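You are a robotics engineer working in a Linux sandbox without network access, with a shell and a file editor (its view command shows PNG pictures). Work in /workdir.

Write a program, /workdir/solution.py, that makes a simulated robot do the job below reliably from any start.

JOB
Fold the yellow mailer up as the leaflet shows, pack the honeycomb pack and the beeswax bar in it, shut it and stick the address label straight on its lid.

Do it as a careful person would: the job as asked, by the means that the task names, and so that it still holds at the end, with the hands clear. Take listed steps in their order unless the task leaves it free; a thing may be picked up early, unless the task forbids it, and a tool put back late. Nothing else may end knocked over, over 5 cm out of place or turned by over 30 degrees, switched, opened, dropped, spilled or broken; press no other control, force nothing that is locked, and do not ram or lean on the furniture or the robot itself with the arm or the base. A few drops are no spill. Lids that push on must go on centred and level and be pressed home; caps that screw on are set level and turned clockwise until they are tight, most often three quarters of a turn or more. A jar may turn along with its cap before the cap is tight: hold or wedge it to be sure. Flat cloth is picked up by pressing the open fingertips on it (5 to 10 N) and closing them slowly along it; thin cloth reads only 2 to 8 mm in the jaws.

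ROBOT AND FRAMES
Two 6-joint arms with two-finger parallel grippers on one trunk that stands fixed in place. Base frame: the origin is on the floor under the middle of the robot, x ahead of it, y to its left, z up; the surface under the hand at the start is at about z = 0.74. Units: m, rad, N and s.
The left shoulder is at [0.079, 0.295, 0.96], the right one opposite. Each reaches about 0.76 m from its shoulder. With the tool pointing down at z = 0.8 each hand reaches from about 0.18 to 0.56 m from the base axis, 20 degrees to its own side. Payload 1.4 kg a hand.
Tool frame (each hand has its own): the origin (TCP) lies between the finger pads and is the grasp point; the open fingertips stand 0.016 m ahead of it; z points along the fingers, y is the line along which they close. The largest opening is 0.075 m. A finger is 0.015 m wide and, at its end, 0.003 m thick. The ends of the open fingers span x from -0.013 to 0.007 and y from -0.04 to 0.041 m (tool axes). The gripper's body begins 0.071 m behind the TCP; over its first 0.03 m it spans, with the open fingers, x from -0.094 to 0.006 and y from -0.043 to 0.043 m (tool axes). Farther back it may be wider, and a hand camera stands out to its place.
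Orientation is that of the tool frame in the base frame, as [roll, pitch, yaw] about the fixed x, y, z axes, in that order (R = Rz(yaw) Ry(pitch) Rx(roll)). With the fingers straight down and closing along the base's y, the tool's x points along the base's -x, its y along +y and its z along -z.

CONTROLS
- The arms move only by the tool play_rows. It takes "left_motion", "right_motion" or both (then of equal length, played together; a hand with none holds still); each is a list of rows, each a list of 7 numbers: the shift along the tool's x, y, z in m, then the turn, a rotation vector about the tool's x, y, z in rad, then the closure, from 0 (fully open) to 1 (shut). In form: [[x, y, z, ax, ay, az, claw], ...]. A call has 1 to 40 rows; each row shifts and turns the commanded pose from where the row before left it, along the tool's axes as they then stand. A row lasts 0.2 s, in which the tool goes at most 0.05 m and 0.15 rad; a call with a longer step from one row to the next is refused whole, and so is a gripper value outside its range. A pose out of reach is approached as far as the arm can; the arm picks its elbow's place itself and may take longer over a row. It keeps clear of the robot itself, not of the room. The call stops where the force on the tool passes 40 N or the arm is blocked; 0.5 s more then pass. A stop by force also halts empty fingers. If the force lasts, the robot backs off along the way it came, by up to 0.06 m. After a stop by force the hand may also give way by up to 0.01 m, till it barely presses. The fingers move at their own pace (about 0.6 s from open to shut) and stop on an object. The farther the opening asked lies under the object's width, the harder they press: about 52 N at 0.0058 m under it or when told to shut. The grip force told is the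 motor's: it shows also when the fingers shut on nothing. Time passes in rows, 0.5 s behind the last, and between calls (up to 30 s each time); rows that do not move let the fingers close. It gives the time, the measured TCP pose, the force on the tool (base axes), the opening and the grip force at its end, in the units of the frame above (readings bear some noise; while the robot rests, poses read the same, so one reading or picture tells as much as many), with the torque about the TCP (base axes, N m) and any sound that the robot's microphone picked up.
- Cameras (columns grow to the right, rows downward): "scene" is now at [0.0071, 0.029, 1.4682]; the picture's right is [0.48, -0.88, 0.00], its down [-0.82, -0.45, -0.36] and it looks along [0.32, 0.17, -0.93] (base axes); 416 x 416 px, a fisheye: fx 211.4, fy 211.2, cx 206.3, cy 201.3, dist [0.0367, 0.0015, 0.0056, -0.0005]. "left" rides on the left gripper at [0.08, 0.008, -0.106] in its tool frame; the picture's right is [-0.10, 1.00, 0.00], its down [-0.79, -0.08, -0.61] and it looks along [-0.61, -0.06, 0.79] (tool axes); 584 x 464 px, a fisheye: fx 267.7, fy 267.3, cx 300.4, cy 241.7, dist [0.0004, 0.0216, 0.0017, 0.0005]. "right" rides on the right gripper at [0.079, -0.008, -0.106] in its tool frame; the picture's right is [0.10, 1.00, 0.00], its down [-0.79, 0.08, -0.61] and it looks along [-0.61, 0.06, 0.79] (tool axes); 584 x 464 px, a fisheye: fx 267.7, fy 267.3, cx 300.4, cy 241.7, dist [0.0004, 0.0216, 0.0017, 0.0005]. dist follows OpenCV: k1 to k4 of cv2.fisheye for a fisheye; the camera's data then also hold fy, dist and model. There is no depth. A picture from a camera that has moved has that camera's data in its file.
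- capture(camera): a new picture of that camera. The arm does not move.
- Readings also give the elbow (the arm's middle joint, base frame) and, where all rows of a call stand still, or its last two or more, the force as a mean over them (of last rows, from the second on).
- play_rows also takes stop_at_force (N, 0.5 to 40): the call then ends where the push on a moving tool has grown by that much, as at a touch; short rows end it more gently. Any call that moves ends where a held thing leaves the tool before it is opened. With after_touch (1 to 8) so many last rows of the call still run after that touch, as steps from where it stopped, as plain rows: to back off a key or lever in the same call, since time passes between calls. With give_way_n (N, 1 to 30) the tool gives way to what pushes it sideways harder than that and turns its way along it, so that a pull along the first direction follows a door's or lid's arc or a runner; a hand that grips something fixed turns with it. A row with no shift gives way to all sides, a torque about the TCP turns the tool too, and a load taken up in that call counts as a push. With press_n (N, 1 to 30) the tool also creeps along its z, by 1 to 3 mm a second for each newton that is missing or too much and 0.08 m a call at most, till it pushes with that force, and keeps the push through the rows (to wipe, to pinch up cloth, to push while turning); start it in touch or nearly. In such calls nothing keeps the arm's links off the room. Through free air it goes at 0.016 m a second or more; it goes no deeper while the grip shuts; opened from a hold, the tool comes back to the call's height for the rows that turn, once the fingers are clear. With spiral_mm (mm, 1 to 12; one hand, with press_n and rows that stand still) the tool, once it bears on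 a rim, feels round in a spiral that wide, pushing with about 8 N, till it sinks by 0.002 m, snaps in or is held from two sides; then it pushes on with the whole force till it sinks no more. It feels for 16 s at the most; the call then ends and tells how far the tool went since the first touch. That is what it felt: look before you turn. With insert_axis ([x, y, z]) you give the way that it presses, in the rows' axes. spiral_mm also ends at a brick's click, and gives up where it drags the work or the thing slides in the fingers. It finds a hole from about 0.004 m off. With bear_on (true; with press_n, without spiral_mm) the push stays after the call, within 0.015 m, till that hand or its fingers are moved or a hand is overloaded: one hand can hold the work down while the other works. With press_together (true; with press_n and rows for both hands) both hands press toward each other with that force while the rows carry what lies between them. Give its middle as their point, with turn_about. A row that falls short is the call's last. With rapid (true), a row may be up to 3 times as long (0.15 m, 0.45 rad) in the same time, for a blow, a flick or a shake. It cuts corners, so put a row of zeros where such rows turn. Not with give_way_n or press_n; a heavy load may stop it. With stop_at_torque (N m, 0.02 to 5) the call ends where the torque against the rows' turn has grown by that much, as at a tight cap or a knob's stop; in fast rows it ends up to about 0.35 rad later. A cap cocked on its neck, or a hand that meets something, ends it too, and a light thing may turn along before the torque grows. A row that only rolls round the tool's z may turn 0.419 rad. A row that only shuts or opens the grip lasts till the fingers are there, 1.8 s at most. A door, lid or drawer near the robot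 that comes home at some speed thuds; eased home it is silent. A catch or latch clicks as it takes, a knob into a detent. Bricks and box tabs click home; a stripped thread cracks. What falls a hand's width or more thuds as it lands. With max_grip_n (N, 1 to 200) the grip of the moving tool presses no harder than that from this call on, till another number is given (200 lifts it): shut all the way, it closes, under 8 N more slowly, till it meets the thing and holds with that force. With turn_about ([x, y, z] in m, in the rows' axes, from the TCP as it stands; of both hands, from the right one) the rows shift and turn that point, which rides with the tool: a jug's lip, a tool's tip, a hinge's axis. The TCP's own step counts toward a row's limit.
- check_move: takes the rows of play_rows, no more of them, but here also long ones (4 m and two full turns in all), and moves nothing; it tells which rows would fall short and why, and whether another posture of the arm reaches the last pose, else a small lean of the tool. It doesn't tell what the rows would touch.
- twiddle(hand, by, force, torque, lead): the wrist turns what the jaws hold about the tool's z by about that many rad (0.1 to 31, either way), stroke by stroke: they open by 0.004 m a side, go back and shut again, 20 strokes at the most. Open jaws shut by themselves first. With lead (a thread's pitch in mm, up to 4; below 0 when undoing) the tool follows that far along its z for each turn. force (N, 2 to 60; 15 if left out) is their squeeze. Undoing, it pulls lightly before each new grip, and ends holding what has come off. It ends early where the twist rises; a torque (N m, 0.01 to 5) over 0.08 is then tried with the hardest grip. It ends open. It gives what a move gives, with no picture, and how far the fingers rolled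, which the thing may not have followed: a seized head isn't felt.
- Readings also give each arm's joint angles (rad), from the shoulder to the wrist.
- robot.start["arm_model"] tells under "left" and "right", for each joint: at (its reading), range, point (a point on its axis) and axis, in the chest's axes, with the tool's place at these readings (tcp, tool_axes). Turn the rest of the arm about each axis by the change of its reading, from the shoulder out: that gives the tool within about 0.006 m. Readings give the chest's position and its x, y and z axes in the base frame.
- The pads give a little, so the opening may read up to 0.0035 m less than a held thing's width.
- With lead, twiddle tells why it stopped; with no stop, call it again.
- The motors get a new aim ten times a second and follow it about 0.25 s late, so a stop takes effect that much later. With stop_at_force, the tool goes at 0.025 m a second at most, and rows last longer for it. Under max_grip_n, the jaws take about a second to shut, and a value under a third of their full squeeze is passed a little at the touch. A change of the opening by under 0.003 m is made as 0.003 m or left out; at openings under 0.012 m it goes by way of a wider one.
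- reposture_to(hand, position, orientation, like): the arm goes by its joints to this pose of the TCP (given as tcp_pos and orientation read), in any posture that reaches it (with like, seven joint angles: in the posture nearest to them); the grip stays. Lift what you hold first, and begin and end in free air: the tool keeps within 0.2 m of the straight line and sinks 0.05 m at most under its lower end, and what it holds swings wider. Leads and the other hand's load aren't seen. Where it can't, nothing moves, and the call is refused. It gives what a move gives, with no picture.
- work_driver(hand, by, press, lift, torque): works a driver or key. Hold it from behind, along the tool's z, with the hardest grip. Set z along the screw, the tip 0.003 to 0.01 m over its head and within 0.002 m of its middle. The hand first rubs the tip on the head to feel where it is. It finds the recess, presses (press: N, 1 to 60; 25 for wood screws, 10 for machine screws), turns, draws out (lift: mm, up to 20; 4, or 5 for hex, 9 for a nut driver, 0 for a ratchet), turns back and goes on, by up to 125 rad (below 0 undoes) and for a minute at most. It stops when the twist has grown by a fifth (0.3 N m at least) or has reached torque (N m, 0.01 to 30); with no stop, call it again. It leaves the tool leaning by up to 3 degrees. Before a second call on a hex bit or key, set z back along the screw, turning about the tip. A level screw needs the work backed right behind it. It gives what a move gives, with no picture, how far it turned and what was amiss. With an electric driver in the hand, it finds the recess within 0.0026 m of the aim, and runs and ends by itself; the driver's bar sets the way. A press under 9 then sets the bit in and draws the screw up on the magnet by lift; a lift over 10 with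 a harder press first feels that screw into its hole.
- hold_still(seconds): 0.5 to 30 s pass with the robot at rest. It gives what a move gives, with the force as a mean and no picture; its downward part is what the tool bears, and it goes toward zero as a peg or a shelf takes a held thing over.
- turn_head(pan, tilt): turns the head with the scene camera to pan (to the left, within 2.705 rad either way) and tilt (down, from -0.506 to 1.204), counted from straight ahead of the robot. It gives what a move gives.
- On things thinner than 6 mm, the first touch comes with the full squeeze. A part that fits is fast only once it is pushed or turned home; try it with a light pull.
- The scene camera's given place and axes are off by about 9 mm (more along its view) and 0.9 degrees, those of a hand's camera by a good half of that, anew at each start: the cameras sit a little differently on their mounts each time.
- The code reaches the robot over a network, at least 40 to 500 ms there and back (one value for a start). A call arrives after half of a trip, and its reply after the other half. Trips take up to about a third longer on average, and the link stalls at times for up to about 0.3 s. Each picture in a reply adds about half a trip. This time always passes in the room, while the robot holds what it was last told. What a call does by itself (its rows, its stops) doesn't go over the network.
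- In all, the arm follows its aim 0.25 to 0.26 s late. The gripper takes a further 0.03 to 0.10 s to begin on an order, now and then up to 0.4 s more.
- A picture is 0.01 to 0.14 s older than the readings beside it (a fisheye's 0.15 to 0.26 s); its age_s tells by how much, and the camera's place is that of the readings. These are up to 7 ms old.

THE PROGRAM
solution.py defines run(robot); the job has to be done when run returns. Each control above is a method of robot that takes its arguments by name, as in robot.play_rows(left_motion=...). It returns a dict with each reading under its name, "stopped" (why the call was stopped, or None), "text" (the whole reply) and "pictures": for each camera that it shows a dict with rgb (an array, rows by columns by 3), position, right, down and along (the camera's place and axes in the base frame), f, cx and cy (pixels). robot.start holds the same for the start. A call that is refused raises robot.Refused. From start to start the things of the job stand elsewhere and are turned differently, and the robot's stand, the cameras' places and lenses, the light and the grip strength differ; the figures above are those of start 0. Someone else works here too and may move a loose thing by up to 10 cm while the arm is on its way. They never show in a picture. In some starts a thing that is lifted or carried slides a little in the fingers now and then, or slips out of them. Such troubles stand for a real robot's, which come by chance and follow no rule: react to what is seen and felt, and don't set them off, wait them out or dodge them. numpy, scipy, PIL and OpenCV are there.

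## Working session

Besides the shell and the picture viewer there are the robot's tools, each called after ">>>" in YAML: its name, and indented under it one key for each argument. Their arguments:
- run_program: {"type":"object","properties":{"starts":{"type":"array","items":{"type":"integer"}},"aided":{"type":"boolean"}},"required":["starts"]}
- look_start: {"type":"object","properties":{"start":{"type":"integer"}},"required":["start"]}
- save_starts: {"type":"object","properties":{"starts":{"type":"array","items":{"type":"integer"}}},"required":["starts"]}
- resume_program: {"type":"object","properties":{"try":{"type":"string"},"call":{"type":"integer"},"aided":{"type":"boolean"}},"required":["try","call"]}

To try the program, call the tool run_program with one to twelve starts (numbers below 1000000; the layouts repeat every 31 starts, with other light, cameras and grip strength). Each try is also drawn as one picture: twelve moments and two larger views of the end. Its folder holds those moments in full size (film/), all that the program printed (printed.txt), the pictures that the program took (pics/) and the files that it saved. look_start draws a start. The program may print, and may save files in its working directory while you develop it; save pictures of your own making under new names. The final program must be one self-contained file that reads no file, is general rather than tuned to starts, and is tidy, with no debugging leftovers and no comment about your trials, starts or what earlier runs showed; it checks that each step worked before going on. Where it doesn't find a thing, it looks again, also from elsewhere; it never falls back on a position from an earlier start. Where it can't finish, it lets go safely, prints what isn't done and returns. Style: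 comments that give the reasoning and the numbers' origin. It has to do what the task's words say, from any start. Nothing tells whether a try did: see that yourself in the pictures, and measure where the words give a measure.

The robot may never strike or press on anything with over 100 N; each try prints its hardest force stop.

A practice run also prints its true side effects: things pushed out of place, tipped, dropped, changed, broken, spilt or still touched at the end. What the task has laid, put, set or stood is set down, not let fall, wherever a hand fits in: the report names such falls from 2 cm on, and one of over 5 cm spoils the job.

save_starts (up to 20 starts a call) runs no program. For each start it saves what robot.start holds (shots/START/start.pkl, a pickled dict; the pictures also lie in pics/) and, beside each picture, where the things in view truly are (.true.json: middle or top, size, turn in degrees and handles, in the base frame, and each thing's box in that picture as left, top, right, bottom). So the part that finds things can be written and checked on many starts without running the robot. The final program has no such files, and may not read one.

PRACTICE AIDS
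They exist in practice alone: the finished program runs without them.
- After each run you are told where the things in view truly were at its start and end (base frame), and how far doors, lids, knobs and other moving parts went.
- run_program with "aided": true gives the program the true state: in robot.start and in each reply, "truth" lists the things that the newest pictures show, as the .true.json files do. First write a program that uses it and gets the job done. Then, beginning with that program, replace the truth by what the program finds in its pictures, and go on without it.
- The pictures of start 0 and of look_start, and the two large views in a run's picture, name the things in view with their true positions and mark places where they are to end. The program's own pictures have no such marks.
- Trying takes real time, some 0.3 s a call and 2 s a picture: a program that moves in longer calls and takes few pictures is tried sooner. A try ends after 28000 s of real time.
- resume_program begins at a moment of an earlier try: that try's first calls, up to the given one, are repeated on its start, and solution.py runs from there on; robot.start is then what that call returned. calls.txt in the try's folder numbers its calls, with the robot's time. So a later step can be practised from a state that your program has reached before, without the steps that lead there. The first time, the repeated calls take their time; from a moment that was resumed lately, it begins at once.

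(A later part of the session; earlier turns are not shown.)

```bash
cd /workdir/dev; sed -n 1,400p p_job.py
```

```text
GOODS = ("bar", "pack")
# Card creeps under load: in this many seconds a fold that is held has set as far as it will.
SETTLE = 7.0
# friction of card on the table
SLIDING = 0.5


def sprung(angle):
    """Where a crease comes to rest after a fold to this angle. A right angle thus takes a fold of about 160 degrees."""
    return max(0.6 * (angle - 13), 0)


def chain(side, *angles):
    """The angles of a side's three creases."""
    return {f"{side} {name}": angle for name, angle in zip(("outer", "top", "inner"), angles)}


# a side that is locked, one that has been rolled but has sprung open, and one that lies flat
LOCKED, LOOSE, FLAT = (90, 90, 90), (52, 42, 66), (0, 0, 0)
# How a side is curled up: x and z of the inner fingertip, the hand's lean and its opening. The tip lifts the edge and goes up the
# outer wall. Over the top the jaws open, so that it rides down the inner wall while the outer finger keeps the outer wall upright.
CURL = [(205, 19, 35, 0), (194, 34, 35, 0), (178, 47, 35, 0), (150, 66, 38, 0), (120, 77, 40, 15), (98, 78, 40, 35),
        (79, 73, 40, 50), (64, 62, 40, 52), (60, 48, 30, 46), (59, 34, 15, 42), (61, 24, 0, 39), (73, 15, 0, 27)]


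class Job(Worker):
    """The steps of the job. Places on the mailer are in its own axes, in mm."""

    def __init__(self, robot):
        super().__init__(robot)
        self.stations, self.route = {}, None
        # the farthest that the lid and the tuck flap have been folded
        self.most = {"lid": 0, "tuck": 0}

    def steps(self):
        """The ears are folded while the walls beside them leave room for a hand; the order is otherwise the leaflet's."""
        step = lambda action, *args, states=(): partial(self.attempt, partial(action, *args), *states)
        fold = lambda panel, *action: step(*action, states=[{panel: angle} for angle in (90, 45, 20, 0)])
        failures = [{"back": back, **chain("left", *side)} for back, side in ((46, LOOSE), (46, FLAT), (20, FLAT), (0, FLAT))]
        return [("find the things", self.survey),
                ("slide the blank into reach", self.prepare),
                ("fold the right back ear", fold("right back ear", self.back_ear, "right")),
                ("fold the front wall", fold("front", self.front)),
                ("fold the left front ear", fold("left front ear", self.front_ear, "left")),
                ("fold the left back ear", fold("left back ear", self.back_ear, "left")),
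                ("fold the right front ear", fold("right front ear", self.front_ear, "right")),
                ("raise the back wall and lock the left side", partial(self.lock, self.left_wall, {"back": 90, **chain("left", *LOCKED)}, *failures)),
                ("lock the right side", partial(self.lock, self.right_wall, *[chain("right", *side) for side in (LOCKED, LOOSE, FLAT)])),
                ("pack the goods", self.pack),
                ("fold the right wing", fold("right wing", self.wing, "right")),
                ("fold the left wing", fold("left wing", self.wing, "left")),
                ("fold the tuck flap", step(self.tuck)),
                ("shut the lid", step(self.close)),
                ("turn the box for the label", self.turn_box),
                ("stick the label on", self.label)]

    def attempt(self, action, *states):
        """Do a step, look at the outcome, and try again if need be. states: how the card is to stand, and how else it may."""
        for _ in range(4):
            try:
                action()
                trouble = None
            except Upset as upset:
                trouble = upset
            self.look(*states)
            if states[0].items() <= self.box.angles.items() if states else trouble is None:
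                return
            print("RETRY", trouble, states and {name: self.box.angles[name] for name in states[0]})  # dev
        raise Unfinished(trouble or "the card springs back")

    def lock(self, action, *states):
        """Only the clicks of its two tabs tell a side that is locked from one that merely stands."""
        clicks = self.rig.clicks
        for _ in range(3):
            self.attempt(action, *states)
            if self.rig.clicks >= clicks + 2:
                return
        print("A side stands, but its tabs were not heard to click.")

    # ---- making room

    def survey(self):
        for hand in HANDS:
            self.rig.anchor(hand)
        self.rig.robot.turn_head(pan=0, tilt=1.2)
        self.calibrate(8)
        view = self.look()
        for name in THINGS:
            self.find(name, view)
        self.table = table = Table(view, [self.box, *self.things.values()])
        fixed, loose = [self.things["feeder"], self.things["label"]], [self.things[name] for name in GOODS]
        # both hands reach all folds with the mailer 0.39 to 0.44 m ahead; the left hand does most at the lid
        flat = table.station(FLAT_WORK, fixed, loose, (0.4, 0), (0.03, 0.08))
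        self.stations = {"flat": flat, "roll": table.station(ROLL_WORK, fixed, [], (flat.x, flat.y), (0.03, 0.05)),
                         "lid": table.station(LID_WORK, fixed, [], (0.39, 0.07), (0.02, 0.02))}
        self.route = Route(table, fixed, loose, flat)
        self.planned(view)  # dev

    def prepare(self):
        """The errors of the readings change with the posture, so they are measured once more where the work is done."""
        self.attempt(partial(self.bring, 0.008, 2.5))
        self.calibrate(6)

    def clear_way(self):
        """Goods that lie where the blank or the hands have to go are set down farther out."""
        used = [body for box in self.route.poses(self.box) for body in box.bodies()]
        used += [placed(work, box) for work, box in zip((FLAT_WORK[len(BLANK):], ROLL_WORK, LID_WORK), self.stations.values())]
        used, shoulder = distance(fill(used)), self.arms["left"].point[0, :2]
        for name in sorted(GOODS, key=lambda name: -self.things[name].y):
            thing = self.things[name]
            if look_up(used, thing.points()).min() < 0.012:
                others = self.table.clearance([other for key, other in self.things.items() if key != name])
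                room = np.minimum.reduce([used - 0.07, others - 0.08, self.table.inside - 0.065, np.zeros_like(used)])
                reach = np.maximum(np.abs(np.linalg.norm(RASTER - shoulder, axis=2) - 0.35) - 0.06, 0) + np.maximum(0.29 - RASTER[..., 0], 0)
                cost = 20 * (reach - room) + np.linalg.norm(RASTER - [thing.x, thing.y], axis=2)
                self.shift(name, partial(thing.at, *RASTER.reshape(-1, 2)[cost.argmin()], 0), 0.015)

    def bring(self, metres=0.025, degrees=6):
        """Slide the blank to its station, stroke by stroke, unless it lies that near it."""
        for _ in range(14):
            self.clear_way()
            if near(self.box, self.stations["flat"], metres, degrees):
                return
            poses = self.route.poses(self.box)
            # the rest of the way in equal strokes of up to 60 degrees or 18 cm
            strokes = np.ceil((len(poses) - 1) / 6)
            self.drag(poses[:int(np.ceil((len(poses) - 1) / strokes)) + 1])
            self.look()
        raise Unfinished("the blank could not be slid into place")

    def drag(self, poses, force=8.0):
        """Slide the blank through some poses. One hand's fingertips cannot turn it, so both hands press, far apart."""
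        tracks = np.array([placed(self.box.spots(), box) for box in poses])
        free = self.table.clearance([self.things["feeder"], self.things["label"]])
        spare = np.minimum(look_up(self.table.inside, tracks).min(0) - 0.02, look_up(free, tracks).min(0) - 0.09)
        cost = {}
        for hand, arm in self.arms.items():
            # an upright hand works from 0.27 to 0.46 m from its shoulder; farther out it has to lean
            reach = np.linalg.norm((tracks - arm.point[0])[..., :2], axis=2)
            short = np.minimum.reduce([spare, reach.min(0) - 0.27, tracks[..., 0].min(0) - 0.28, spare * 0])
            cost[hand] = np.maximum(reach.max(0) - 0.46, 0) ** 2 * 8 - 10 * short
        between = (tracks[:, :, None, 1] - tracks[:, None, :, 1]).min(0)
        score = np.minimum(between, 0.22) - 0.1 * between - cost["left"][:, None] - cost["right"]
        paths = {}
        for hand, spot in zip(HANDS, np.unravel_index(np.argmax(score), score.shape)):
            turns = [tool(SIGN[hand] * Y, -X, 15, pitch) for pitch in range(0, 51, 3)]
            paths[hand] = self.room(hand, beside=[]).best([Aim(p, R, 1, corner(R)) for p in tracks[:, spot]] for R in turns)
        for hand in HANDS:
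            self.travel(hand, paths[hand][0].but(UP * 0.02))
        if self.moved():
            return
        self.rig.move({hand: [path[0].but(-UP * 0.002), path[0].but(push=-UP * force)] for hand, path in paths.items()}, step=0.01)

        def pull(a, b):
            # the table's friction is fed forward, or the soft arms would trail by a centimetre or two; the fingers bend by 4 mm more
            way = (b.p - a.p) / max(np.linalg.norm(b.p - a.p), 0.002)
            return b.but(way * 0.004, push=(SLIDING * way - UP) * force)

        self.rig.move({hand: [pull(a, b) for a, b in zip(path, path[1:])] for hand, path in paths.items()}, step=0.012, rest=1)
        self.box = goal = poses[-1]
        self.show("dragged", *HANDS)  # dev
        # the card creeps under the fingertips and falls a tenth behind; on the last stroke the hands go on by what is missing
        ends = {hand: path[-1] for hand, path in paths.items()}
        for metres, degrees in ((0.025, 10), (0.015, 6), (0.01, 4)) if near(goal, self.stations["flat"], 0.001, 0.1) else ():
            # if the miss is large or does not shrink, the fingertips are slipping, and a new stroke does better
            if not self.glance(self.eyes.view()) or near(self.box, goal, 0.004, 1.2) or not near(self.box, goal, metres, degrees):
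                break
            farther = {hand: aim.but(p=goal.p(*self.box.local(aim.p))) for hand, aim in ends.items()}
            if any(self.arms[hand].posture(aim) is None for hand, aim in farther.items()):
                break
            self.rig.move({hand: [pull(ends[hand], aim)] for hand, aim in farther.items()}, step=0.008, rest=1)
            self.box, ends = goal, farther
        self.rig.move({hand: [aim.but(push=-UP * force), aim, aim.but(UP * 0.03)] for hand, aim in ends.items()})

    # ---- folds that begin flat on the table

    def hold(self, hand, spots, work, folds=()):
        """Pin the card to the table at one of some spots, leaning so as to leave room for the other hand's aims (work)
        and for the card on its way (folds). 18 N give the card a hold of 9 N on the table."""
        poses = self.pressing(hand, [self.box.p(*spot, CARD) for spot in spots])
        # a later spot in the list counts as 8 degrees more of lean
        ranked = sorted(((np.degrees(np.arccos(-aim.R[2, 2])) + 8 * k, aim) for aims in poses for k, aim in enumerate(aims)), key=lambda pair: pair[0])
        aim = self.room(hand, folds, work).best([aim for _, aim in ranked], lambda aim: [aim, aim.but(UP * 0.02)])
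        print("hold", self.box.local(aim.p), aim.R[:, 2], aim.R[:, 0])  # dev
        self.travel(hand, aim.but(UP * 0.02))
        self.confirm()
        self.press(hand, aim, 18)
        # a leaning fingertip takes the card along by some millimetres as it comes to bear
        self.glance(self.eyes.view())

    def against(self, hand, *path, **options):
        """Push along the table while the hand that holds the card pushes back as hard, so that the card stays put."""
        other = self.arms[OTHER[hand]].aim
        back = [other.but(push=np.r_[-aim.push[:2], other.push[2]]) for aim in path]
        self.rig.move({hand: path, OTHER[hand]: back}, **options)

    def swing(self, hand, name, hinge, camera, least, marks):
        """Gives aims for the outer finger of the half open hand along an arc about a crease that lies on the table. They push
        toward the crease (push) and round it (drive). The hand is pitched just enough to reach the arc's marks."""

        def arc(pitch, angle, radius, push=0.0, lean=10, opening=30, drive=0.0):
            out = self.box.R @ [*PANELS[name][2], 0]
            R = tool(-out, self.box.R @ camera, lean, pitch)
            c, s = np.cos(np.radians(angle)), np.sin(np.radians(angle))
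            along, normal = out * c + UP * s, out * s - UP * c
            p = self.box.p(*hinge, CARD / 2) + (along * radius + normal * CARD / 2) / 1000
            return Aim(p, R, claw(opening), fingertip(R, out, opening), -along * push - normal * drive)

        return partial(arc, self.room(hand, beside=[], but=[name]).best(range(least, 51, 3), lambda pitch: [arc(pitch, *mark) for mark in marks]))

    def crack(self, hand, arc, length, top, push):
        """A flat panel leaves no gap for a finger. Its edge is lifted by friction, which sets the crease by about 10 degrees.
        Gives the table's height as the finger has felt it."""
        arm, start = self.arms[hand], arc(0, length + 8)
        self.travel(hand, start.but(UP * 0.025))
        for push, deep in ((push, 0.002), (push * 1.15, 0.0035), (push * 1.15, 0.005)):
            self.rig.go(hand, start.but(UP * 0.02), start.but(UP * 0.012), step=0.006)
            level = self.touch(hand, start)
            # the finger stays on the table while the push grows, or it would ride over the edge
            self.against(hand, start.but(level - UP * deep), *[arc(0, length - 1, push).but(level - UP * deep * part) for part in (1, 0.85, 0.7, 0.55)])
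            self.show("pushed", hand, OTHER[hand])  # dev
            self.against(hand, arc(0, length - 1, push).but(level),
                         *[arc(a, length - 1, push).but(level + UP * (0.001 + a / 12000)) for a in np.linspace(5, top, 7)])
            self.show("cracked", hand)  # dev
            # with no edge to bear on, the push carries the finger on
            slipped = (arm.where() - arm.aim.p) @ unit(arm.aim.push) > 0.0085
            self.against(hand, arc(top, length + 7).but(level), arc(top / 2, length + 9).but(level))
            if not slipped:
                break
        return level

    def over_fold(self, hand, name, arc, radius, angle, drive=0, force=None):
        """The finger, once under a panel, takes it over the top, on till it bears down with some force, and lets it come back."""
        path = [arc(a, radius, 0, np.clip(32 - a / 5, 10, 20), 30, drive) for a in np.linspace(60, angle, 9)]
        self.against(hand, arc(48, radius - 1, 1, 20, 30, drive), *path, step=0.012)
        self.show("folded", hand)  # dev
        for more in (3, 6, 9, 12):
            if force and self.arms[hand].force[2] < force:
                self.against(hand, arc(angle + more, radius, 0, 10, 30, drive), rest=1)
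                self.show("farther", hand)  # dev
        self.rig.wait(SETTLE)
        self.against(hand, *[arc(a, radius + 2) for a in np.linspace(angle - 10, 70, 5)], step=0.02)
        self.rig.go(hand, self.arms[hand].aim.but(UP * 0.03))
        self.box.angles[name] = 90

    def back_ear(self, side):
        self.bring()
        s, name, length, radius, angle = SIGN[side], side + " back ear", 53.8, 42, 157
        marks = [(0, length + 7, 0, 20), (45, radius, 0, 20), (90, radius), (130, radius), (angle, radius)]
        arc, level = self.swing(side, name, (s * 94.7, 82), -Y, 10, marks), np.zeros(3)
        self.hold(OTHER[side], [(-s * 55, 25), (-s * 70, 30)], [arc(*mark) for mark in marks], [{name: a} for a in np.linspace(0, angle, 16)])
        if self.box.angles[name] == 0:
            # an upright blade meets the edge with its whole end, which grips best
            level = self.crack(side, self.swing(side, name, (s * 94.7, 82), -Y, 0, [(0, length + 9), (42, length)]), length, 42, 8)
        else:
            self.travel(side, arc(0, length + 12, 0, 20).but(UP * 0.03))
        self.rig.go(side, arc(0, length + 5, 0, 20).but(level + UP * 0.002), step=0.008, rest=1)
        self.against(side, *[arc(a, length - 4 - a / 4, 3.5, 20).but(level + UP * 0.002) for a in range(0, 37, 6)], step=0.01)
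        self.show("raised", side)  # dev
        self.over_fold(side, name, arc, radius, angle)

    def crack_side(self, side):
        """The finger takes the inner wall's edge between its two tabs. A push of over 9 N would buckle the innermost crease
        first; that would then take all of the roll, and the tabs would stay short of the floor."""
        s, marks = SIGN[side], [(0, 70), (52, 61)]
        if self.box.angles[side + " top"] == 0:
            arc = self.swing(side, side + " inner", (s * 157, -7), -Y, 0, marks)
            self.hold(OTHER[side], [(-s * 20, 0), (-s * 40, 0)], [arc(*mark) for mark in marks])
            self.crack(side, arc, 61, 52, 7.5)
            self.rig.go(side, self.arms[side].aim.but(UP * 0.02))
            self.box.angles[side + " top"] = 10
            self.show("let", side)  # dev
            self.look()

    def on_ear(self, side, back, pitch, opening):
        """The hand astride a back ear that is folded in, with the back wall at some angle."""
        name = side + " back ear"
        p = self.box.on(name, (SIGN[side] * 130.7, 93, 0), {"back": back, name: 90})[0]
        return Aim(p, self.box.R @ tool(X, -Y, 0, pitch), claw(opening))

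    def least_pitch(self, side):
        return self.room(side, beside=[], but=PANELS).best(range(0, 31, 3), lambda pitch: [self.on_ear(side, self.box.angles["back"], pitch, 30)])

    def crack_front(self):
        """The front wall's crease is too stiff for a lift by friction. So the left hand pins the wall to the table,
        and the right hand swings all the rest of the blank up by an ear."""
        pitch, angle = self.least_pitch("right"), 42
        hinge, turn = lambda: self.box.p(0, -59, CARD / 2), lambda a: rot(self.box.R @ X * np.radians(a))
        tipped = lambda *angles: [self.on_ear("right", 0, pitch, 0).turned(hinge(), turn(a)) for a in np.linspace(*angles)]
        self.hold("left", [(-15, -81)], tipped(0, angle, 3), [(placed(FACES["floor"], self.box) - hinge()) @ turn(angle + 5).T + hinge()])
        self.pinch("right", self.on_ear("right", 0, pitch, 30))
        pin = self.arms["left"].aim.but(push=np.zeros(3))
        self.rig.go("right", *tipped(0, angle, 13), step=0.012, rest=12)
        self.show("tipped", "left", "right")  # dev
        # the pin goes before the blank is laid back, or the crease would be bent flat again
        self.rig.go("right", *tipped(angle, 20, 4), step=0.02)
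        self.rig.go("left", pin, pin.but(UP * 0.035))
        self.rig.go("right", *tipped(20, 0, 4), step=0.015)
        self.box.angles["front"] = 20
        self.let_go("right")
        self.look()

    def front(self):
        self.bring()
        if self.box.angles["front"] == 0:
            self.crack_front()
            self.bring()
        radius, angle = 45.5, 152
        marks = [(0, 64, 0, 25, 50), (0, radius, 0, 25, 50), (45, radius, 0, 20), (90, radius), (130, radius), (angle, radius)]
        arc = self.swing("left", "front", (-62, -59), -X, 18, marks)
        self.hold("right", [(40, 22), (60, 22)], [arc(*mark) for mark in marks], [{"front": a} for a in np.linspace(0, angle, 16)])
        self.travel("left", arc(*marks[0]).but(UP * 0.029))
        self.rig.go("left", arc(*marks[0]).but(UP * 0.004), step=0.01)
        self.against("left", arc(0, radius + 2, 1, 25, 50).but(UP * 0.004), step=0.008)
        self.against("left", *[arc(a, radius, 3, 25 - a / 8, 50 - a / 2, min(a / 5, 3)).but(UP * 0.003) for a in range(0, 37, 6)], step=0.01)
        self.show("raised", "left")  # dev
        # The crease yields at about 180 N mm, which is 4 N at the finger. Near the end the ears meet the floor, and 15 N take the
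        # wall to 142 degrees; it then rests at 85. With less, the ears would stand too high for the sides to be rolled over them.
        self.over_fold("left", "front", arc, radius, angle, 4, 15)

    def front_ear(self, side):
        """The ear stands in the air, so the hand pinches it and turns it with the wrist. The wall is held a little short
        of upright, which keeps the ear's lower edge off the floor."""
        self.bring()
        s, name, last = SIGN[side], side + " front ear", 156

        def aim(angle, opening=0):
            p, R = self.box.on(name, (s * 130.7, -96, 0), {"front": 87, name: angle})
            x, z = R[:, 0] * -s, R[:, 1]
            return Aim(p, np.c_[x, cross(z, x), z], claw(opening))

        # the wrist's range may not reach back to the ear's angle; the closing jaws then turn the ear the first bit
        now = self.box.angles[name] - 3
        astride = lambda angle: aim(angle, 45).but(p=aim(now).p)
        first = self.room(side, beside=[], but=[name, "front"]).best(np.arange(now, now + 43, 3), lambda angle: [astride(angle)])
        work = [astride(first)] + [aim(angle, 15) for angle in np.linspace(30, last, 13)]
        self.hold(OTHER[side], [(-s * 40, 22), (-s * 60, 22)], work, [{name: 45}, {name: 90}])
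        self.pinch(side, astride(first), shut=aim(first))
        for angles in ((first, 90), (90, last)):
            self.rig.go(side, *[aim(angle) for angle in np.linspace(*angles, 7)], step=0.01, turn=0.14)
            self.show("ear", side)  # dev
            self.check_pinch(side)
            self.box.angles[name] = sprung(angles[1])
        self.rig.wait(SETTLE)
        self.rig.go(side, *[aim(angle) for angle in np.linspace(last, 90, 6)], step=0.015, turn=0.14)
        self.box.angles[name] = 90
        self.let_go(side, 0.03)

    # ---- the side walls

    def raise_back(self):
        """A pinch is rigid and the wrist tilts only so far, so the hands take turns at the ears. The right one ends holding."""
        box, rest = self.box, 90 - self.box.angles["back"]
        turns = 1 if rest < 52 - self.least_pitch("right") else max(2, int(np.ceil(rest / (52 - max(map(self.least_pitch, HANDS))))))
        turn, side = rest / turns, HANDS[turns % 2]
        # the blade's sloping edge must stay off the lid
        first = max(47 - turn, *map(self.least_pitch, HANDS[-turns:]))
        for _ in range(turns):
            back = box.angles["back"]
            self.pinch(side, self.on_ear(side, back, first, 30))
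            self.stow(OTHER[side])
            self.rig.go(side, *[self.on_ear(side, back + b, first + b, 0).but(push=-UP * 5) for b in np.linspace(0, turn, 9)], step=0.012)
            box.angles["back"] = back + turn
            self.show("up", side)  # dev
            self.check_pinch(side)
            side = OTHER[side]

    def roll(self, side):
        """Curl a side's three panels up and over the ears, and squeeze them till the tabs click into the floor's slots."""
        s, arm, holder, clicks = SIGN[side], self.arms[side], self.arms[OTHER[side]], self.rig.clicks
        # the other hand, which pinches the far side, presses the box down and twists so as to press this side down too
        self.rig.go(OTHER[side], holder.aim.but(R=rot(self.box.R @ Y * s * 0.06) @ holder.aim.R, push=-UP * 10), rest=1)
        self.show("bear", OTHER[side])  # dev
        self.glance(self.eyes.view())
        held = holder.where()

        def aim(x, z, lean, opening):
            # the box goes along with the soft hand that holds it; its first 3 mm spring back at once
            drift = (holder.where() - held) * [1, 1, 0]
            drift *= 1.3 * max(1 - 0.003 / (np.linalg.norm(drift) + 1e-9), 0)
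            R = self.box.R @ tool(-s * X, -Y, lean, 30)
            return Aim(self.box.p(s * x, -14, z) + drift, R, claw(opening), fingertip(R, self.box.R @ (-s * X), opening))

        if self.box.angles[side + " outer"]:
            # a side that has sprung open again is taken from above
            self.travel(side, aim(125, 100, 40, 50))
            parts = [[(110, 84, 40, 50), CURL[6]], CURL[7:]]
        else:
            self.travel(side, aim(232, 34, 35, 0))
            self.rig.go(side, aim(229, 14, 35, 0), step=0.008)
            # the edge stands only 6 to 10 mm high, so the fingertips skim the table; their lowest corner is 1.7 mm under the aim
            level = self.touch(side, aim(229, 1.7, 35, 0))
            self.rig.go(side, aim(228, 3, 35, 0).but(level), aim(212, 3, 35, 0).but(level), step=0.008)
            self.show("under", side)  # dev
            parts = [CURL[:3], CURL[3:7], CURL[7:]]
        for part in parts:
            self.rig.go(side, *[aim(*at) for at in part], step=0.008)
            self.show(str(part[-1][:2]), side, OTHER[side])  # dev
```

```bash
cd /workdir/dev; sed -n 400,860p p_job.py
```

```text
            self.show(str(part[-1][:2]), side, OTHER[side])  # dev
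        for z, grip, force in ((10, 7, 18), (8, 7, 18), (8, 12, 25)):
            # only a pinch low down brings the tabs over the slots; three layers of card then read under 10.5 mm
            self.rig.go(side, aim(76, z + 1, 0, 26), aim(94.5, z, 0, 0), step=0.004, rest=3, max_grip_n=200)
            self.show("shut", side)  # dev
            if 0.005 < arm.width < 0.0105 and not self.spoil(side):  # dev
            #final if 0.005 < arm.width < 0.0105:
                # a light grip lets the fingers slide, and they wipe the inner wall down into the slots
                self.rig.go(side, aim(94.5, z, 0, 0), rest=2, max_grip_n=grip)
                self.rig.go(side, aim(94.5, 4, 0, 0).but(push=arm.aim.R[:, 2] * force), step=0.004, rest=2)
                self.show("wiped", side)  # dev
                self.rig.go(side, aim(94.5, 6, 0, 0))
            if self.rig.clicks >= clicks + 2 or arm.width < 0.005:
                break
        self.box.angles.update(chain(side, *(LOCKED if self.rig.clicks > clicks else FLAT if arm.width < 0.005 else LOOSE)))
        self.rig.go(side, aim(82, 7, 0, 25), rest=2, max_grip_n=200)
        self.rig.go(side, aim(82, 75, 0, 25), rest=1)

    def left_wall(self):
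        """The back wall would spring back, so it is held till the left side has locked its ear in."""
        self.bring()
        self.crack_side("left")
        self.raise_back()
        self.roll("left")

    def on_wall(self, box):
        return Aim(box.p(-94.5, -20, 34), box.R @ tool(X, -Y, 0, 30), claw(35))

    def slide(self, station="lid", metres=0.025, degrees=6):
        """Unless the box is that near a station, pinch its left wall and slide it there."""
        goal = self.stations[station]
        if not near(self.box, goal, metres, degrees):
            self.pinch("left", self.on_wall(self.box), 0.045)
            self.rig.go("left", self.on_wall(goal).but(claw=1), step=0.012, turn=0.05, rest=1)
            self.box = self.box.at(goal.x, goal.y, goal.yaw)
            self.show("carried", "left")  # dev
            self.look()

    def right_wall(self):
        """The hand needs more room for this than for the flat work, so the box may first have to get away from the feeder."""
        self.slide("roll", 0.012, 3)
        self.crack_side("right")
        self.pinch("left", self.on_wall(self.box), 0.045)
        self.roll("right")

    # ---- the goods

    def grips(self, thing, opening):
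        """Ways to hold a thing across its width, by pitch and by the side the camera is on."""
        return {(pitch, way): Aim(thing.p(0, 0, 7), rz(thing.yaw) @ tool(Y, way * X, 0, pitch), claw(opening), TIP + [0.006, 0, 0])
                for pitch in range(0, 41, 8) for way in (1, -1)}

    def nudge(self, name):
        """Draw a thing that no grip reaches toward the middle of the left arm's range, with a fingertip on its top."""
        thing, shoulder = self.things[name], self.arms["left"].point[0]
        top = thing.p(0, 0, thing.size[2])
        free = np.minimum(self.table.clearance([self.box] + [other for key, other in self.things.items() if key != name]), self.table.inside)
        end = min((top + rz(turn) @ X * far for turn in range(0, 360, 15) for far in (0.05, 0.08, 0.11)),
                  key=lambda p: abs(np.linalg.norm((p - shoulder)[:2]) - 0.37) + 0.1 * np.linalg.norm(p - top)
                  + 5 * max(0.05 - look_up(free, np.linspace(top, p, 8)[3:]).min(), 0))
        over, start, stop, off = self.room("left", but=[name]).best(self.pressing("left", [top + UP * 0.025, top, end, end + UP * 0.025]))
        self.travel("left", over)
        self.press("left", start, 5)
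        push = 5 * (SLIDING * unit(end - top) - UP)
        self.rig.go("left", start.but(push=push), stop.but(push=push), stop.but(push=-UP * 5), stop, off, step=0.012)
        self.things[name] = thing.at(*end[:2], thing.yaw)
        self.show("nudged", "left")  # dev

    def take(self, name, goal, over):
        """Grip a thing so that it can be put at the goal. Gives the kind of grip for that."""
        arm, thing = self.arms["left"], self.things[name]
        takes, puts = self.grips(thing, 75), self.grips(goal, thing.size[1] + 10)
        try:
            first, second = self.room("left", but=[name]).best(
                ((a, b) for a in takes for b in puts if a[0] == b[0]),
                lambda pair: [takes[pair[0]], puts[pair[1]], takes[pair[0]].but(UP * 0.045), puts[pair[1]].but(UP * over)], 0.3)
        except Upset:
            self.nudge(name)
            raise
        print("grip", first, second)  # dev
        # a last look from just above, since the thing may have been moved meanwhile
        self.travel("left", takes[first].but(UP * 0.045), rest=1)
        seen = self.spot(self.eyes.view("left"), name, 0.04)
        if seen is None or not near(seen, thing, 0.02, 15, 180):
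            raise Upset(f"the {name} is not where it was")
        seen.yaw = thing.yaw + (seen.yaw - thing.yaw + 90) % 180 - 90
        take = self.grips(seen, 75)[first]
        self.rig.go("left", take.but(UP * 0.04), take, step=0.012, rest=1)
        self.rig.go("left", take.but(claw=1), rest=5, max_grip_n=25)
        self.show("taken", "left")  # dev
        if not 12 < arm.width * 1000 < thing.size[1] + 3:
            self.rig.go("left", take, take, take, take.but(UP * 0.045), step=0.015, max_grip_n=200)
            raise Upset(f"the fingers have missed the {name}")
        arm.load, self.origins["left"] = (seen.points() - take.tip()) @ take.R + TIP, arm.aim
        del self.things[name]
        self.rig.go("left", arm.aim.but(UP * 0.015), step=0.012)
        return second

    def put(self, name, goal, grip, over):
        arm, put = self.arms["left"], self.grips(goal, goal.size[1] + 10)[grip]

        def check():
            self.show("carrying", "left")  # dev
            if arm.width < 0.012:
                arm.load = Arm.load
                self.rig.go("left", arm.aim.but(UP * 0.04), max_grip_n=200)
                raise Upset(f"the {name} has slipped out of the fingers")

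        check()
        self.travel("left", put.but(UP * over, claw=1))
        check()
        self.confirm()
        self.rig.go("left", put.but(UP * 0.012, claw=1), step=0.015)
        self.rig.go("left", put.but(claw=1), step=0.005, rest=1)
        arm.load, self.things[name] = Arm.load, goal
        self.show("down", "left")  # dev
        self.rig.go("left", put, rest=2, max_grip_n=200)
        self.rig.go("left", put.but(UP * max(over, 0.04)), step=0.015)

    def shift(self, name, goal, over):
        """Set a thing down at goal(), coming from a height over it."""
        for _ in range(7):
            try:
                if name in self.things:
                    grip = self.take(name, goal(), over)
                return self.put(name, goal(), grip, over)
            except Upset as upset:
                print("AGAIN", upset)  # dev
                view = self.look()
                if not len(self.arms["left"].load):
                    self.find(name, view)
        raise Unfinished(f"the {name} could not be moved")

    def pack(self):
        """The goods lie side by side, lengthwise from front to back, clear of where the wings and the tuck flap come down."""
        for name, x in (("bar", 42), ("pack", -30)):
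            self.attempt(self.slide)
            self.shift(name, lambda: Thing(*self.box.p(x, 4, 0)[:2], self.box.yaw + 90, THINGS[name][0], TABLE + CARD / 1000), 0.072)
        self.look()

    # ---- the lid

    def on_lid(self, side, x, y, z, opening):
        """The hand comes from its own side, with the blades' sloping edges about upright, astride the plane of the upright lid."""
        return Aim(self.box.p(SIGN[side] * x, y, z), self.box.R @ tool(Y, SIGN[side] * X, 0, 50), claw(opening), TIP - [0.006, 0, 0])

    def wing(self, side):
        """The front finger goes round the wing's crease; the other then lies behind the lid, and the jaws finish the fold."""
        self.slide()
        box, s, holder = self.box, SIGN[side], OTHER[side]

        def aim(angle, force=0.0, reach=35):
            c, n = np.cos(np.radians(angle)), np.sin(np.radians(angle))
            y = 59 - reach * n - CARD / 2
            opening = min(55, 59 + CARD / 2 - y + (167 - angle) / 3.5)
            return self.on_lid(side, 87 + reach * c, y + opening / 2, 136, opening).but(push=box.R @ [-s * n, -c, 0] * force)

        def both(*path):
            # the hand that pinches the lid's top takes up the push and its moment
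            grip = self.arms[holder].aim
            back = [grip.but(push=-aim.push, twist=cross(aim.push, aim.p - grip.p)) for aim in path]
            self.rig.move({side: path, holder: back}, step=0.008)
            self.show("wing", side)  # dev

        self.pinch(holder, self.on_lid(holder, 55, 59, 160, 40), 0.075)
        self.travel(side, aim(-16, 0, 75))
        self.rig.go(side, aim(-35, 0, 43), step=0.015)
        both(aim(-12, 1.5), *[aim(angle, 3) for angle in (8, 35, 65, 95, 120, 140)], aim(155, 2), aim(167, 0, 34))
        self.rig.wait(4)
        both(aim(150, 0, 31), aim(125, 0, 30), aim(100, 0, 30), aim(60, 0, 33), aim(30, 0, 60))
        box.angles[side + " wing"] = 90
        self.let_go(holder, 0.075)

    def hold_rim(self):
        """The right hand bears on the middle of its wall, which loads both corners and so keeps the box from turning."""
        R = self.box.R @ tool(-X, -Y, 30, 10)
        rim = Aim(self.box.p(96, 5, 60), R, 1, corner(R))
        self.travel("right", rim.but(UP * 0.015))
        self.confirm()
        self.press("right", rim, 18)

    def tuck(self):
        """Fold the tuck flap as far as the wrist turns, so that a fingertip can later rest on it."""
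        self.slide()
        box, grip = self.box, self.on_lid("left", 45, 59, 205, 40)
        turned = lambda angle: grip.but(claw=1).turned(box.p(0, 59, 174), rot(box.R @ X * np.radians(angle)))
        self.hold_rim()
        last = self.room("left", but=["tuck"]).best(range(86, 59, -2), lambda angle: [turned(angle)])
        self.pinch("left", grip, 0.04)
        self.rig.go("left", *[turned(angle) for angle in np.linspace(0, last, 10)], step=0.012)
        self.show(f"tuck {last}", "left")  # dev
        self.check_pinch("left")
        self.rig.wait(4)
        self.most["tuck"], box.angles["tuck"] = last + 3, sprung(last + 3)
        self.rig.go("left", *[turned(angle) for angle in np.linspace(last, box.angles["tuck"], 5)], step=0.015)
        self.let_go("left", 0.04)

    def on_tuck(self, place, lid, tuck, off=0.0):
        """The front finger of the open hand on the tuck flap's outside, with the force that holds both creases there.
        place: where along the flap, and the hand's pitch."""
        box, (x, pitch) = self.box, place
        R, angles, moments, levers = box.R @ tool(Y, -X, 15, pitch), {"lid": lid, "tuck": tuck}, [], []
        p = box.on("tuck", (x, 231.7 + 39, -CARD / 2 - off), angles)[0]
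        # a crease is a spring from its rest to the farthest that it has been folded, and yields there at about 1 N mm a mm
        for name, strength in (("lid", 0.175), ("tuck", 0.16)):
            most = max(self.most[name], angles[name], 13)
            moments.append(strength * max(angles[name] - sprung(most), 0) / (most - sprung(most)))
            levers.append(cross(box.R @ X, p - box.on(name, (x, PANELS[name][1][1], 0), angles)[0]))
        return Aim(p, R, claw(72), fingertip(R, box.R @ -Y, 72), np.linalg.lstsq(levers, moments, rcond=None)[0] * (off == 0))

    def on_top(self, place, lid, radius, opening, force=0.0, off=0.0, lean=3):
        """The back finger on the lid's top."""
        p, axes = self.box.on("lid", (place[0], 117 + radius, -CARD / 2 - off), {"lid": lid})
        R = self.box.R @ tool(Y, -X, lean, place[1])
        return Aim(p, R, claw(opening), fingertip(R, self.box.R @ Y, opening), axes[:, 2] * force)

    def resting(self):
        return sprung(self.most["lid"]), sprung(self.most["tuck"])

    def felt(self):
        """The flap's angle, as told by how near to the lid's crease the fingertip on it is (law of cosines)."""
        span = np.linalg.norm((self.box.local(self.arms["left"].where()) - [0, 59, 59.3])[1:])
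        return np.degrees(np.arccos(np.clip((span ** 2 - 114.7 ** 2 - 39 ** 2) / (2 * 114.7 * 39), -1, 1))) + 1

    def lead(self, place, *stages, until=180):
        """The fingertip sticks to the flap by friction, so its place sets both creases, as long as neither is eased.
        The arm is soft, so after each stage the aims are shifted by what the hand has missed. It ends early at a flap's angle (until)."""
        arm, back, bias = self.arms["left"], self.box.R @ Y, 0.0
        self.rig.go("left", self.on_tuck(place, *self.resting(), 12), rest=1)
        for stage in ([(*self.resting(), 1), *stages[0]], *stages[1:]):
            aims = [self.on_tuck(place, *angles) for angles in stage]
            self.rig.go("left", *[aim.but(back * bias) for aim in aims], step=0.008)
            self.show(f"lead {stage[-1]} {bias * 1000:.0f} felt {self.felt():.0f}", "left")  # dev
            self.most = {name: max(self.most[name], angle) for name, angle in zip(("lid", "tuck"), stage[-1])}
            if self.felt() >= until:
                return
            # with no flap to bear on, the push carries the finger on
            missed = (aims[-1].p - arm.where()) @ back
            if missed + bias < -0.014:
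                self.leave_tuck(place)
                raise Upset("the finger has slipped off the tuck flap")
            bias = np.clip(bias + 0.6 * missed, -0.02, 0.02)

    def leave_tuck(self, place):
        """Out to the front first and then up, in case the finger has got under the flap."""
        aim, z = self.on_tuck(place, 0, 0, 1), self.box.local(self.arms["left"].where())[2]
        self.rig.go("left", *[aim.but(p=self.box.p(place[0], *at)) for at in ((-92, max(z, 75)), (-92, 165), (-50, 195))], step=0.02, rest=1)
        self.box.angles.update(zip(("lid", "tuck"), self.resting()))

    def soften(self, place):
        """A finger would slip against new creases. So first the flap is folded farther, and then the lid, with the flap outside."""
        if self.most["tuck"] < 100:
            # from about 112 degrees on, the finger would slide off the flap's end
            self.lead(place, [(6, 45, 0.1), (13, 50), (18, 62), (23, 78), (26, 85)], [(27, 92)], [(28, 99)], [(29, 105)], [(30, 110)], until=101)
            self.most["tuck"] = np.clip(self.felt(), 101, 110)
            self.rig.wait(2)
            # the way back keeps in front of the flap's end, in case that has sprung past the finger
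            eased = self.on_tuck(place, 27, 80, 2)
            self.rig.go("left", eased, *[eased.but(p=self.box.p(place[0], *at)) for at in ((-50, 175), (-45, 215))], step=0.015)
        if self.most["lid"] < 80:
            lid, shut = self.resting()[0], lambda lid, force=0, off=0: self.on_top(place, lid, 88, 0, force, off + 3, 0)
            behind = shut(lid, 0, 18)
            self.rig.go("left", behind.but(p=self.box.p(place[0], 45, 225)), rest=2)
            self.rig.go("left", behind.but(UP * 0.04), behind, shut(lid, 0, 4), *[shut(a, 2.3) for a in np.linspace(lid + 5, 85, 9)], step=0.012)
            self.show("soft", "left")  # dev
            self.rig.wait(6)
            # the soft arm stays 4 degrees short, and a fold that is held sets like a quick one that goes 9 degrees farther
            self.most["lid"] = 90
            self.rig.go("left", *[shut(a) for a in np.linspace(78, 48, 4)], shut(48, 0, 45), step=0.02)
            self.rig.go("left", self.on_tuck(place, *self.resting(), 30))

    def close(self):
        """The flap's end passes inside the front wall if it is folded by over 103 degrees when the lid is at 63; 118 leaves 14 mm."""
        if self.most["lid"] == 0:
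            self.slide()
        box = self.box
        self.hold_rim()
        place = self.room("left", but=PANELS).best(itertools.product((15, 5, -5, -15, -25), (15, 25)),
                                                   lambda place: [self.on_tuck(place, *at) for at in ((*self.resting(), 14), (40, 110), (69, 119))])
        print("close", place)  # dev
        self.travel("left", self.on_tuck(place, *self.resting(), 14))
        self.soften(place)
        lid = self.resting()[0]
        self.lead(place, *[[(max(a, lid + 3), b)] for a, b in ((48, 68), (50, 80), (51, 92), (52, 105), (53, 113), (55, 117), (60, 118), (65, 119), (69, 119))])
        # The jaws narrow till the back finger bears on the lid, so the flap's end is under the wall's rim even if the front one has slid.
        last, R = self.arms["left"].aim, box.R @ tool(Y, -X, 12, place[1])
        self.rig.go("left", *[last.but(R=R, claw=claw(opening), at=fingertip(R, box.R @ -Y, opening)) for opening in np.linspace(68, 55, 5)], rest=1)
        self.show("cupped", "left")  # dev
        # the flap then springs against the wall's inside, and friction keeps it down
        self.rig.go("left", *[self.on_top(place, lid, radius, opening, 4, 0, lean) for lid, radius, opening, lean
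                              in ((78, 55, 55, 10), (80, 55, 61, 7), (82, 55, 67, 4), (84, 57, 72, 3))], step=0.008, rest=1)
        self.show("down", "left")  # dev
        self.stow("right")
        self.rig.go("left", self.on_top(place, 90, 60, 72), self.on_top(place, 90, 60, 72, 10), step=0.005, rest=10)
        self.show("home", "left")  # dev
        self.rig.go("left", self.on_top(place, 90, 60, 72), self.on_top(place, 90, 60, 72, 0, 25), step=0.01)
        # seen from above, a lid that has sprung up hides in the box's outline; the hand's camera sees it from the side
        self.most["lid"] = 98
        self.leave_tuck(place)
        shut = self.locate(self.eyes.view(), box.at(box.x, box.y, box.yaw, lid=90, tuck=90))[0]
        view, self.box = self.eyes.view("left"), box.at(shut.x, shut.y, shut.yaw)
        print("shut?", view.agreement(shut), view.agreement(self.box))  # dev
        if view.agreement(shut) < max(view.agreement(self.box), 0):
            raise Upset("the lid has sprung up again")
        self.box = shut

    # ---- the label

    def carry(self, goal):
        """The shut box is too wide for the jaws, so the hands squeeze it between their fingertips, low on its ends, and slide it."""
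        box, paths = self.box, {}
        way = np.array([goal.x - box.x, goal.y - box.y, (goal.yaw - box.yaw + 180) % 360 - 180])
        poses = [box.at(*(way * part + [box.x, box.y, box.yaw])) for part in np.linspace(0, 1, 7)]
        places = [(poses[0], 125), *[(pose, 102) for pose in poses], (poses[-1], 125)]
        for hand, s in SIGN.items():
            turns = [tool(-s * X, -Y, lean, pitch) for lean in (30, 22) for pitch in (10, 20, 0, 30, 40, -10)]
            paths[hand] = self.room(hand, beside=[], but=PANELS).best([Aim(pose.p(s * x, 0, 20), pose.R @ R, 1) for pose, x in places] for R in turns)
            self.travel(hand, paths[hand][0])
        self.confirm()
        # the table holds each end back with about 1 N, which a squeeze of 5 N passes on by friction
        pushes = {hand: [b.but(push=pose.R @ X * -5 * SIGN[hand] + (b.p - a.p) / max(np.linalg.norm(b.p - a.p), 0.002))
                         for pose, a, b in zip(poses, path[1:2] + path[1:], path[1:])] for hand, path in paths.items()}
        self.rig.move({hand: [path[1], *pushes[hand]] for hand, path in paths.items()}, step=0.01, turn=0.06, rest=1)
        self.box = poses[-1]
        self.show("turned", *HANDS)  # dev
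        self.rig.move({hand: path[-2:] for hand, path in paths.items()}, step=0.015)

    def turn_box(self):
        """With the label's length pointing at the right shoulder, that wrist can lay it with the camera on either side, and the
        arms do not cross. 6 degrees short of that is the middle of the wrist's range."""
        lid = self.stations["lid"]
        ahead, left = (lid.p(0, 0, 0) - self.arms["right"].point[0])[:2]
        goal = lid.at(lid.x, lid.y, np.degrees(np.arctan2(left, ahead)) - 96)
        for _ in range(4):
            if not near(self.box, goal, 0.025, 7):
                with contextlib.suppress(Upset):
                    self.carry(goal)
                self.look()

    def on_label(self, label, way, y, z, tilt, opening=0):
        """The hand at a label's free end, pointing along it and down by tilt, one finger over the other."""
        return Aim(label.p(0, y, z), rz(label.yaw) @ tool(Y, way * X, 90 - tilt), claw(opening))

    def address(self):
        """The label's place on the shut lid, as the leaflet shows it."""
        x, y, top = self.box.p(21, -2, 61)
        return Thing(x, y, self.box.yaw, THINGS["label"][0], top)

    def peel(self, deeper):
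        """The label's end stands out over the feeder's bar: the lower finger goes under it and bends it up, and the hand
        draws it off upward. Gives the side that the camera is on."""
        arm, view = self.arms["right"], self.look()

        def path(label, way, tilt):
            s, c = np.sin(np.radians(tilt)), np.cos(np.radians(tilt))
            lower = lambda y, z, opening: self.on_label(label, way, y + s * opening / 2, z + c * opening / 2, tilt, opening)
            # The lower fingertip passes 9 mm clear of the label's end, goes level under it, and then round the bar, 24 mm from that end.
            start = lower(-40 - (9 - 10 * c) / s, -10, 44)
            curl = np.r_[np.linspace((deeper - 31, -10, 44), (deeper - 29, 1, 28), 5), np.linspace((deeper - 29, 1, 28), (-23, 11, 12), 5)[1:]]
            return [start.but(-start.R[:, 2] * 0.04), start] + [lower(*at) for at in (*curl, (-20, 14, 0), (-23, 28, 0), (-30, 50, 0), (-30, 90, 0))]

        feeder, label = self.find("feeder", view), self.find("label", view)
        label.yaw += 180 * (rz(label.yaw)[:2, 1] @ [feeder.x - label.x, feeder.y - label.y] < 0)
        way, tilt = self.room("right", but=["label", "feeder"]).best(
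            ((way, tilt) for tilt in (45, 50, 40, 55, 35, 60, 65) for way in (1, -1)),
            lambda how: [path(label, *how)[k] for k in (0, 1, 2, 11, 14)] + [self.on_label(self.address(), how[0], -25, 10, 40)])
        print("peel", way, tilt)  # dev
        self.travel("right", path(label, way, tilt)[0], rest=2)
        seen = self.spot(self.eyes.view("right"), "label", 0.04)
        if seen is None or not near(seen, label, 0.015, 10, 180):
            raise Upset("the label is not where it was")
        seen.yaw = label.yaw + (seen.yaw - label.yaw + 90) % 180 - 90
        aims = path(seen, way, tilt)
        self.rig.go("right", *aims[:2], step=0.012, rest=1)
        self.rig.go("right", aims[2], step=0.005, rest=1)
        self.rig.go("right", *aims[3:11], rest=1)
        # jaws that snap shut would wrench at the part that still sticks
        self.rig.go("right", aims[11], rest=5, max_grip_n=7)
        self.show("shut", "right")  # dev
        self.rig.go("right", *aims[12:], step=0.006, rest=1)
        self.show("peeled", "right")  # dev
        del self.things["label"]
        arm.load, self.origins["right"] = block(np.linspace(-25, 25, 6), (0,), np.linspace(20, 82, 7)) / 1000, aims[12]
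        return way

    def lay(self, way):
        """The far end goes down first and sticks; the hand then lowers the rest, and the other hand pins it while the fingers leave."""
        arm, place, tilt = self.arms["right"], self.address(), 40
        # the label in the hand: its shift across, how far it stands out of the fingers, its turn and its droop
        held = np.array([0, 66, 0, 4.0])
        steep = lambda: held[1] * np.sin(np.radians(tilt + held[3])) * 0.97

        def grip(z, hover=0.0):
            # with the far end in its place and the fingers z over the lid; the label bends, which shortens it a little
            aim = self.on_label(place, way, 40 - np.sqrt(held[1] ** 2 - 1.15 * z * z), z + hover, tilt)
            normal = aim.R[:, 1] * np.sign(aim.R[2, 1])
            return aim.but(place.p(-held[0], 0, 0) - place.p(0, 0, 0), R=rot(normal * -np.radians(held[2])) @ aim.R)

        def sheet(x):
            tip, R = arm.pose()
            normal = R[:, 1] * np.sign(R[2, 1])
            corners = block((-25, 25), (x[1] - 80, x[1]), (0, 0.2)) @ (rz(x[2]) @ rx(-x[3])).T + [x[0], 0, 0]
            return [tip + corners @ [cross(R[:, 2], normal), R[:, 2], normal] / 1000]

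        self.travel("right", grip(steep(), 25))
        load, arm.load = arm.load, Arm.load
        turns = [self.box.R @ tool(rz(yaw) @ Y, rz(yaw) @ -X, 0, pitch) for pitch in (30, 40, 50) for yaw in (0, -15, -30)]
        dab = self.room("left", beside=[grip(8).but(claw=claw(14))], but=PANELS).best(
            (Aim(place.p(0, 24, 0), R, 1, TIP + [0.006, 0, 0]) for R in turns), lambda aim: [aim, aim.but(-aim.R[:, 2] * 0.05)])
        arm.load = load
        self.travel("left", dab.but(-dab.R[:, 2] * 0.11 + self.box.R @ Y * 0.02, claw=0), rest=1)
        self.confirm()
        view = self.eyes.view("left")
        change, _, found = view.fit(lambda x: sheet(held + x), [4, 5, 8, 8], "white", (25, 15, 8, 4, 2))
        held += change
        # the two hands' places are known to each other only within 6 mm, and the label was taken by its middle
        held[0] -= np.clip(held[0], -6, 6)
        self.measured(view, sheet(held), held, found)  # dev
        arm.load = Arm.load
        if found < 0.3:
            raise Upset("the label is not in the hand")
        self.rig.go("right", grip(steep(), 15), grip(steep()), grip(25), grip(10), step=0.004, rest=1)
        self.show("laid", "right")  # dev
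        self.rig.go("left", dab.but(-dab.R[:, 2] * 0.02), rest=1)
        self.press("left", dab, 12)
        free = arm.aim.but(arm.aim.R[:, 1] * np.sign(arm.aim.R[2, 1]) * 0.006, claw=claw(12))
        self.rig.go("right", free, rest=2)
        self.rig.go("right", free.but(self.box.R @ -Y * 0.04), step=0.004)
        self.show("back", "right")  # dev
        self.stow("right")
        # from the part that sticks outward, so that no blister is left
        for y in (10, -3, -15, -26, -35, 35):
            slack, spot = self.arms["left"].aim.but(push=np.zeros(3)), dab.but(p=place.p(0, y, 0))
            self.rig.go("left", slack, slack.but(UP * 0.014), spot.but(UP * 0.012), step=0.012)
            self.press("left", spot, 10)

    def label(self):
        way = None
        for deeper in (0, 3, -3, 6, 0):
            try:
                if not len(self.arms["right"].load):
                    way = self.peel(deeper)
                self.lay(way)
            except Upset as upset:
                print("RETRY", upset)  # dev
                self.look()
                continue
            view = self.look()
            self.things["label"] = self.address()
            seen = self.spot(view, "label", 0.08)
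            if seen and near(seen, self.address(), 0.02, 6, 180):
                return
            raise Unfinished("the label does not lie straight in its place")
        raise Unfinished("the label could not be taken")
```

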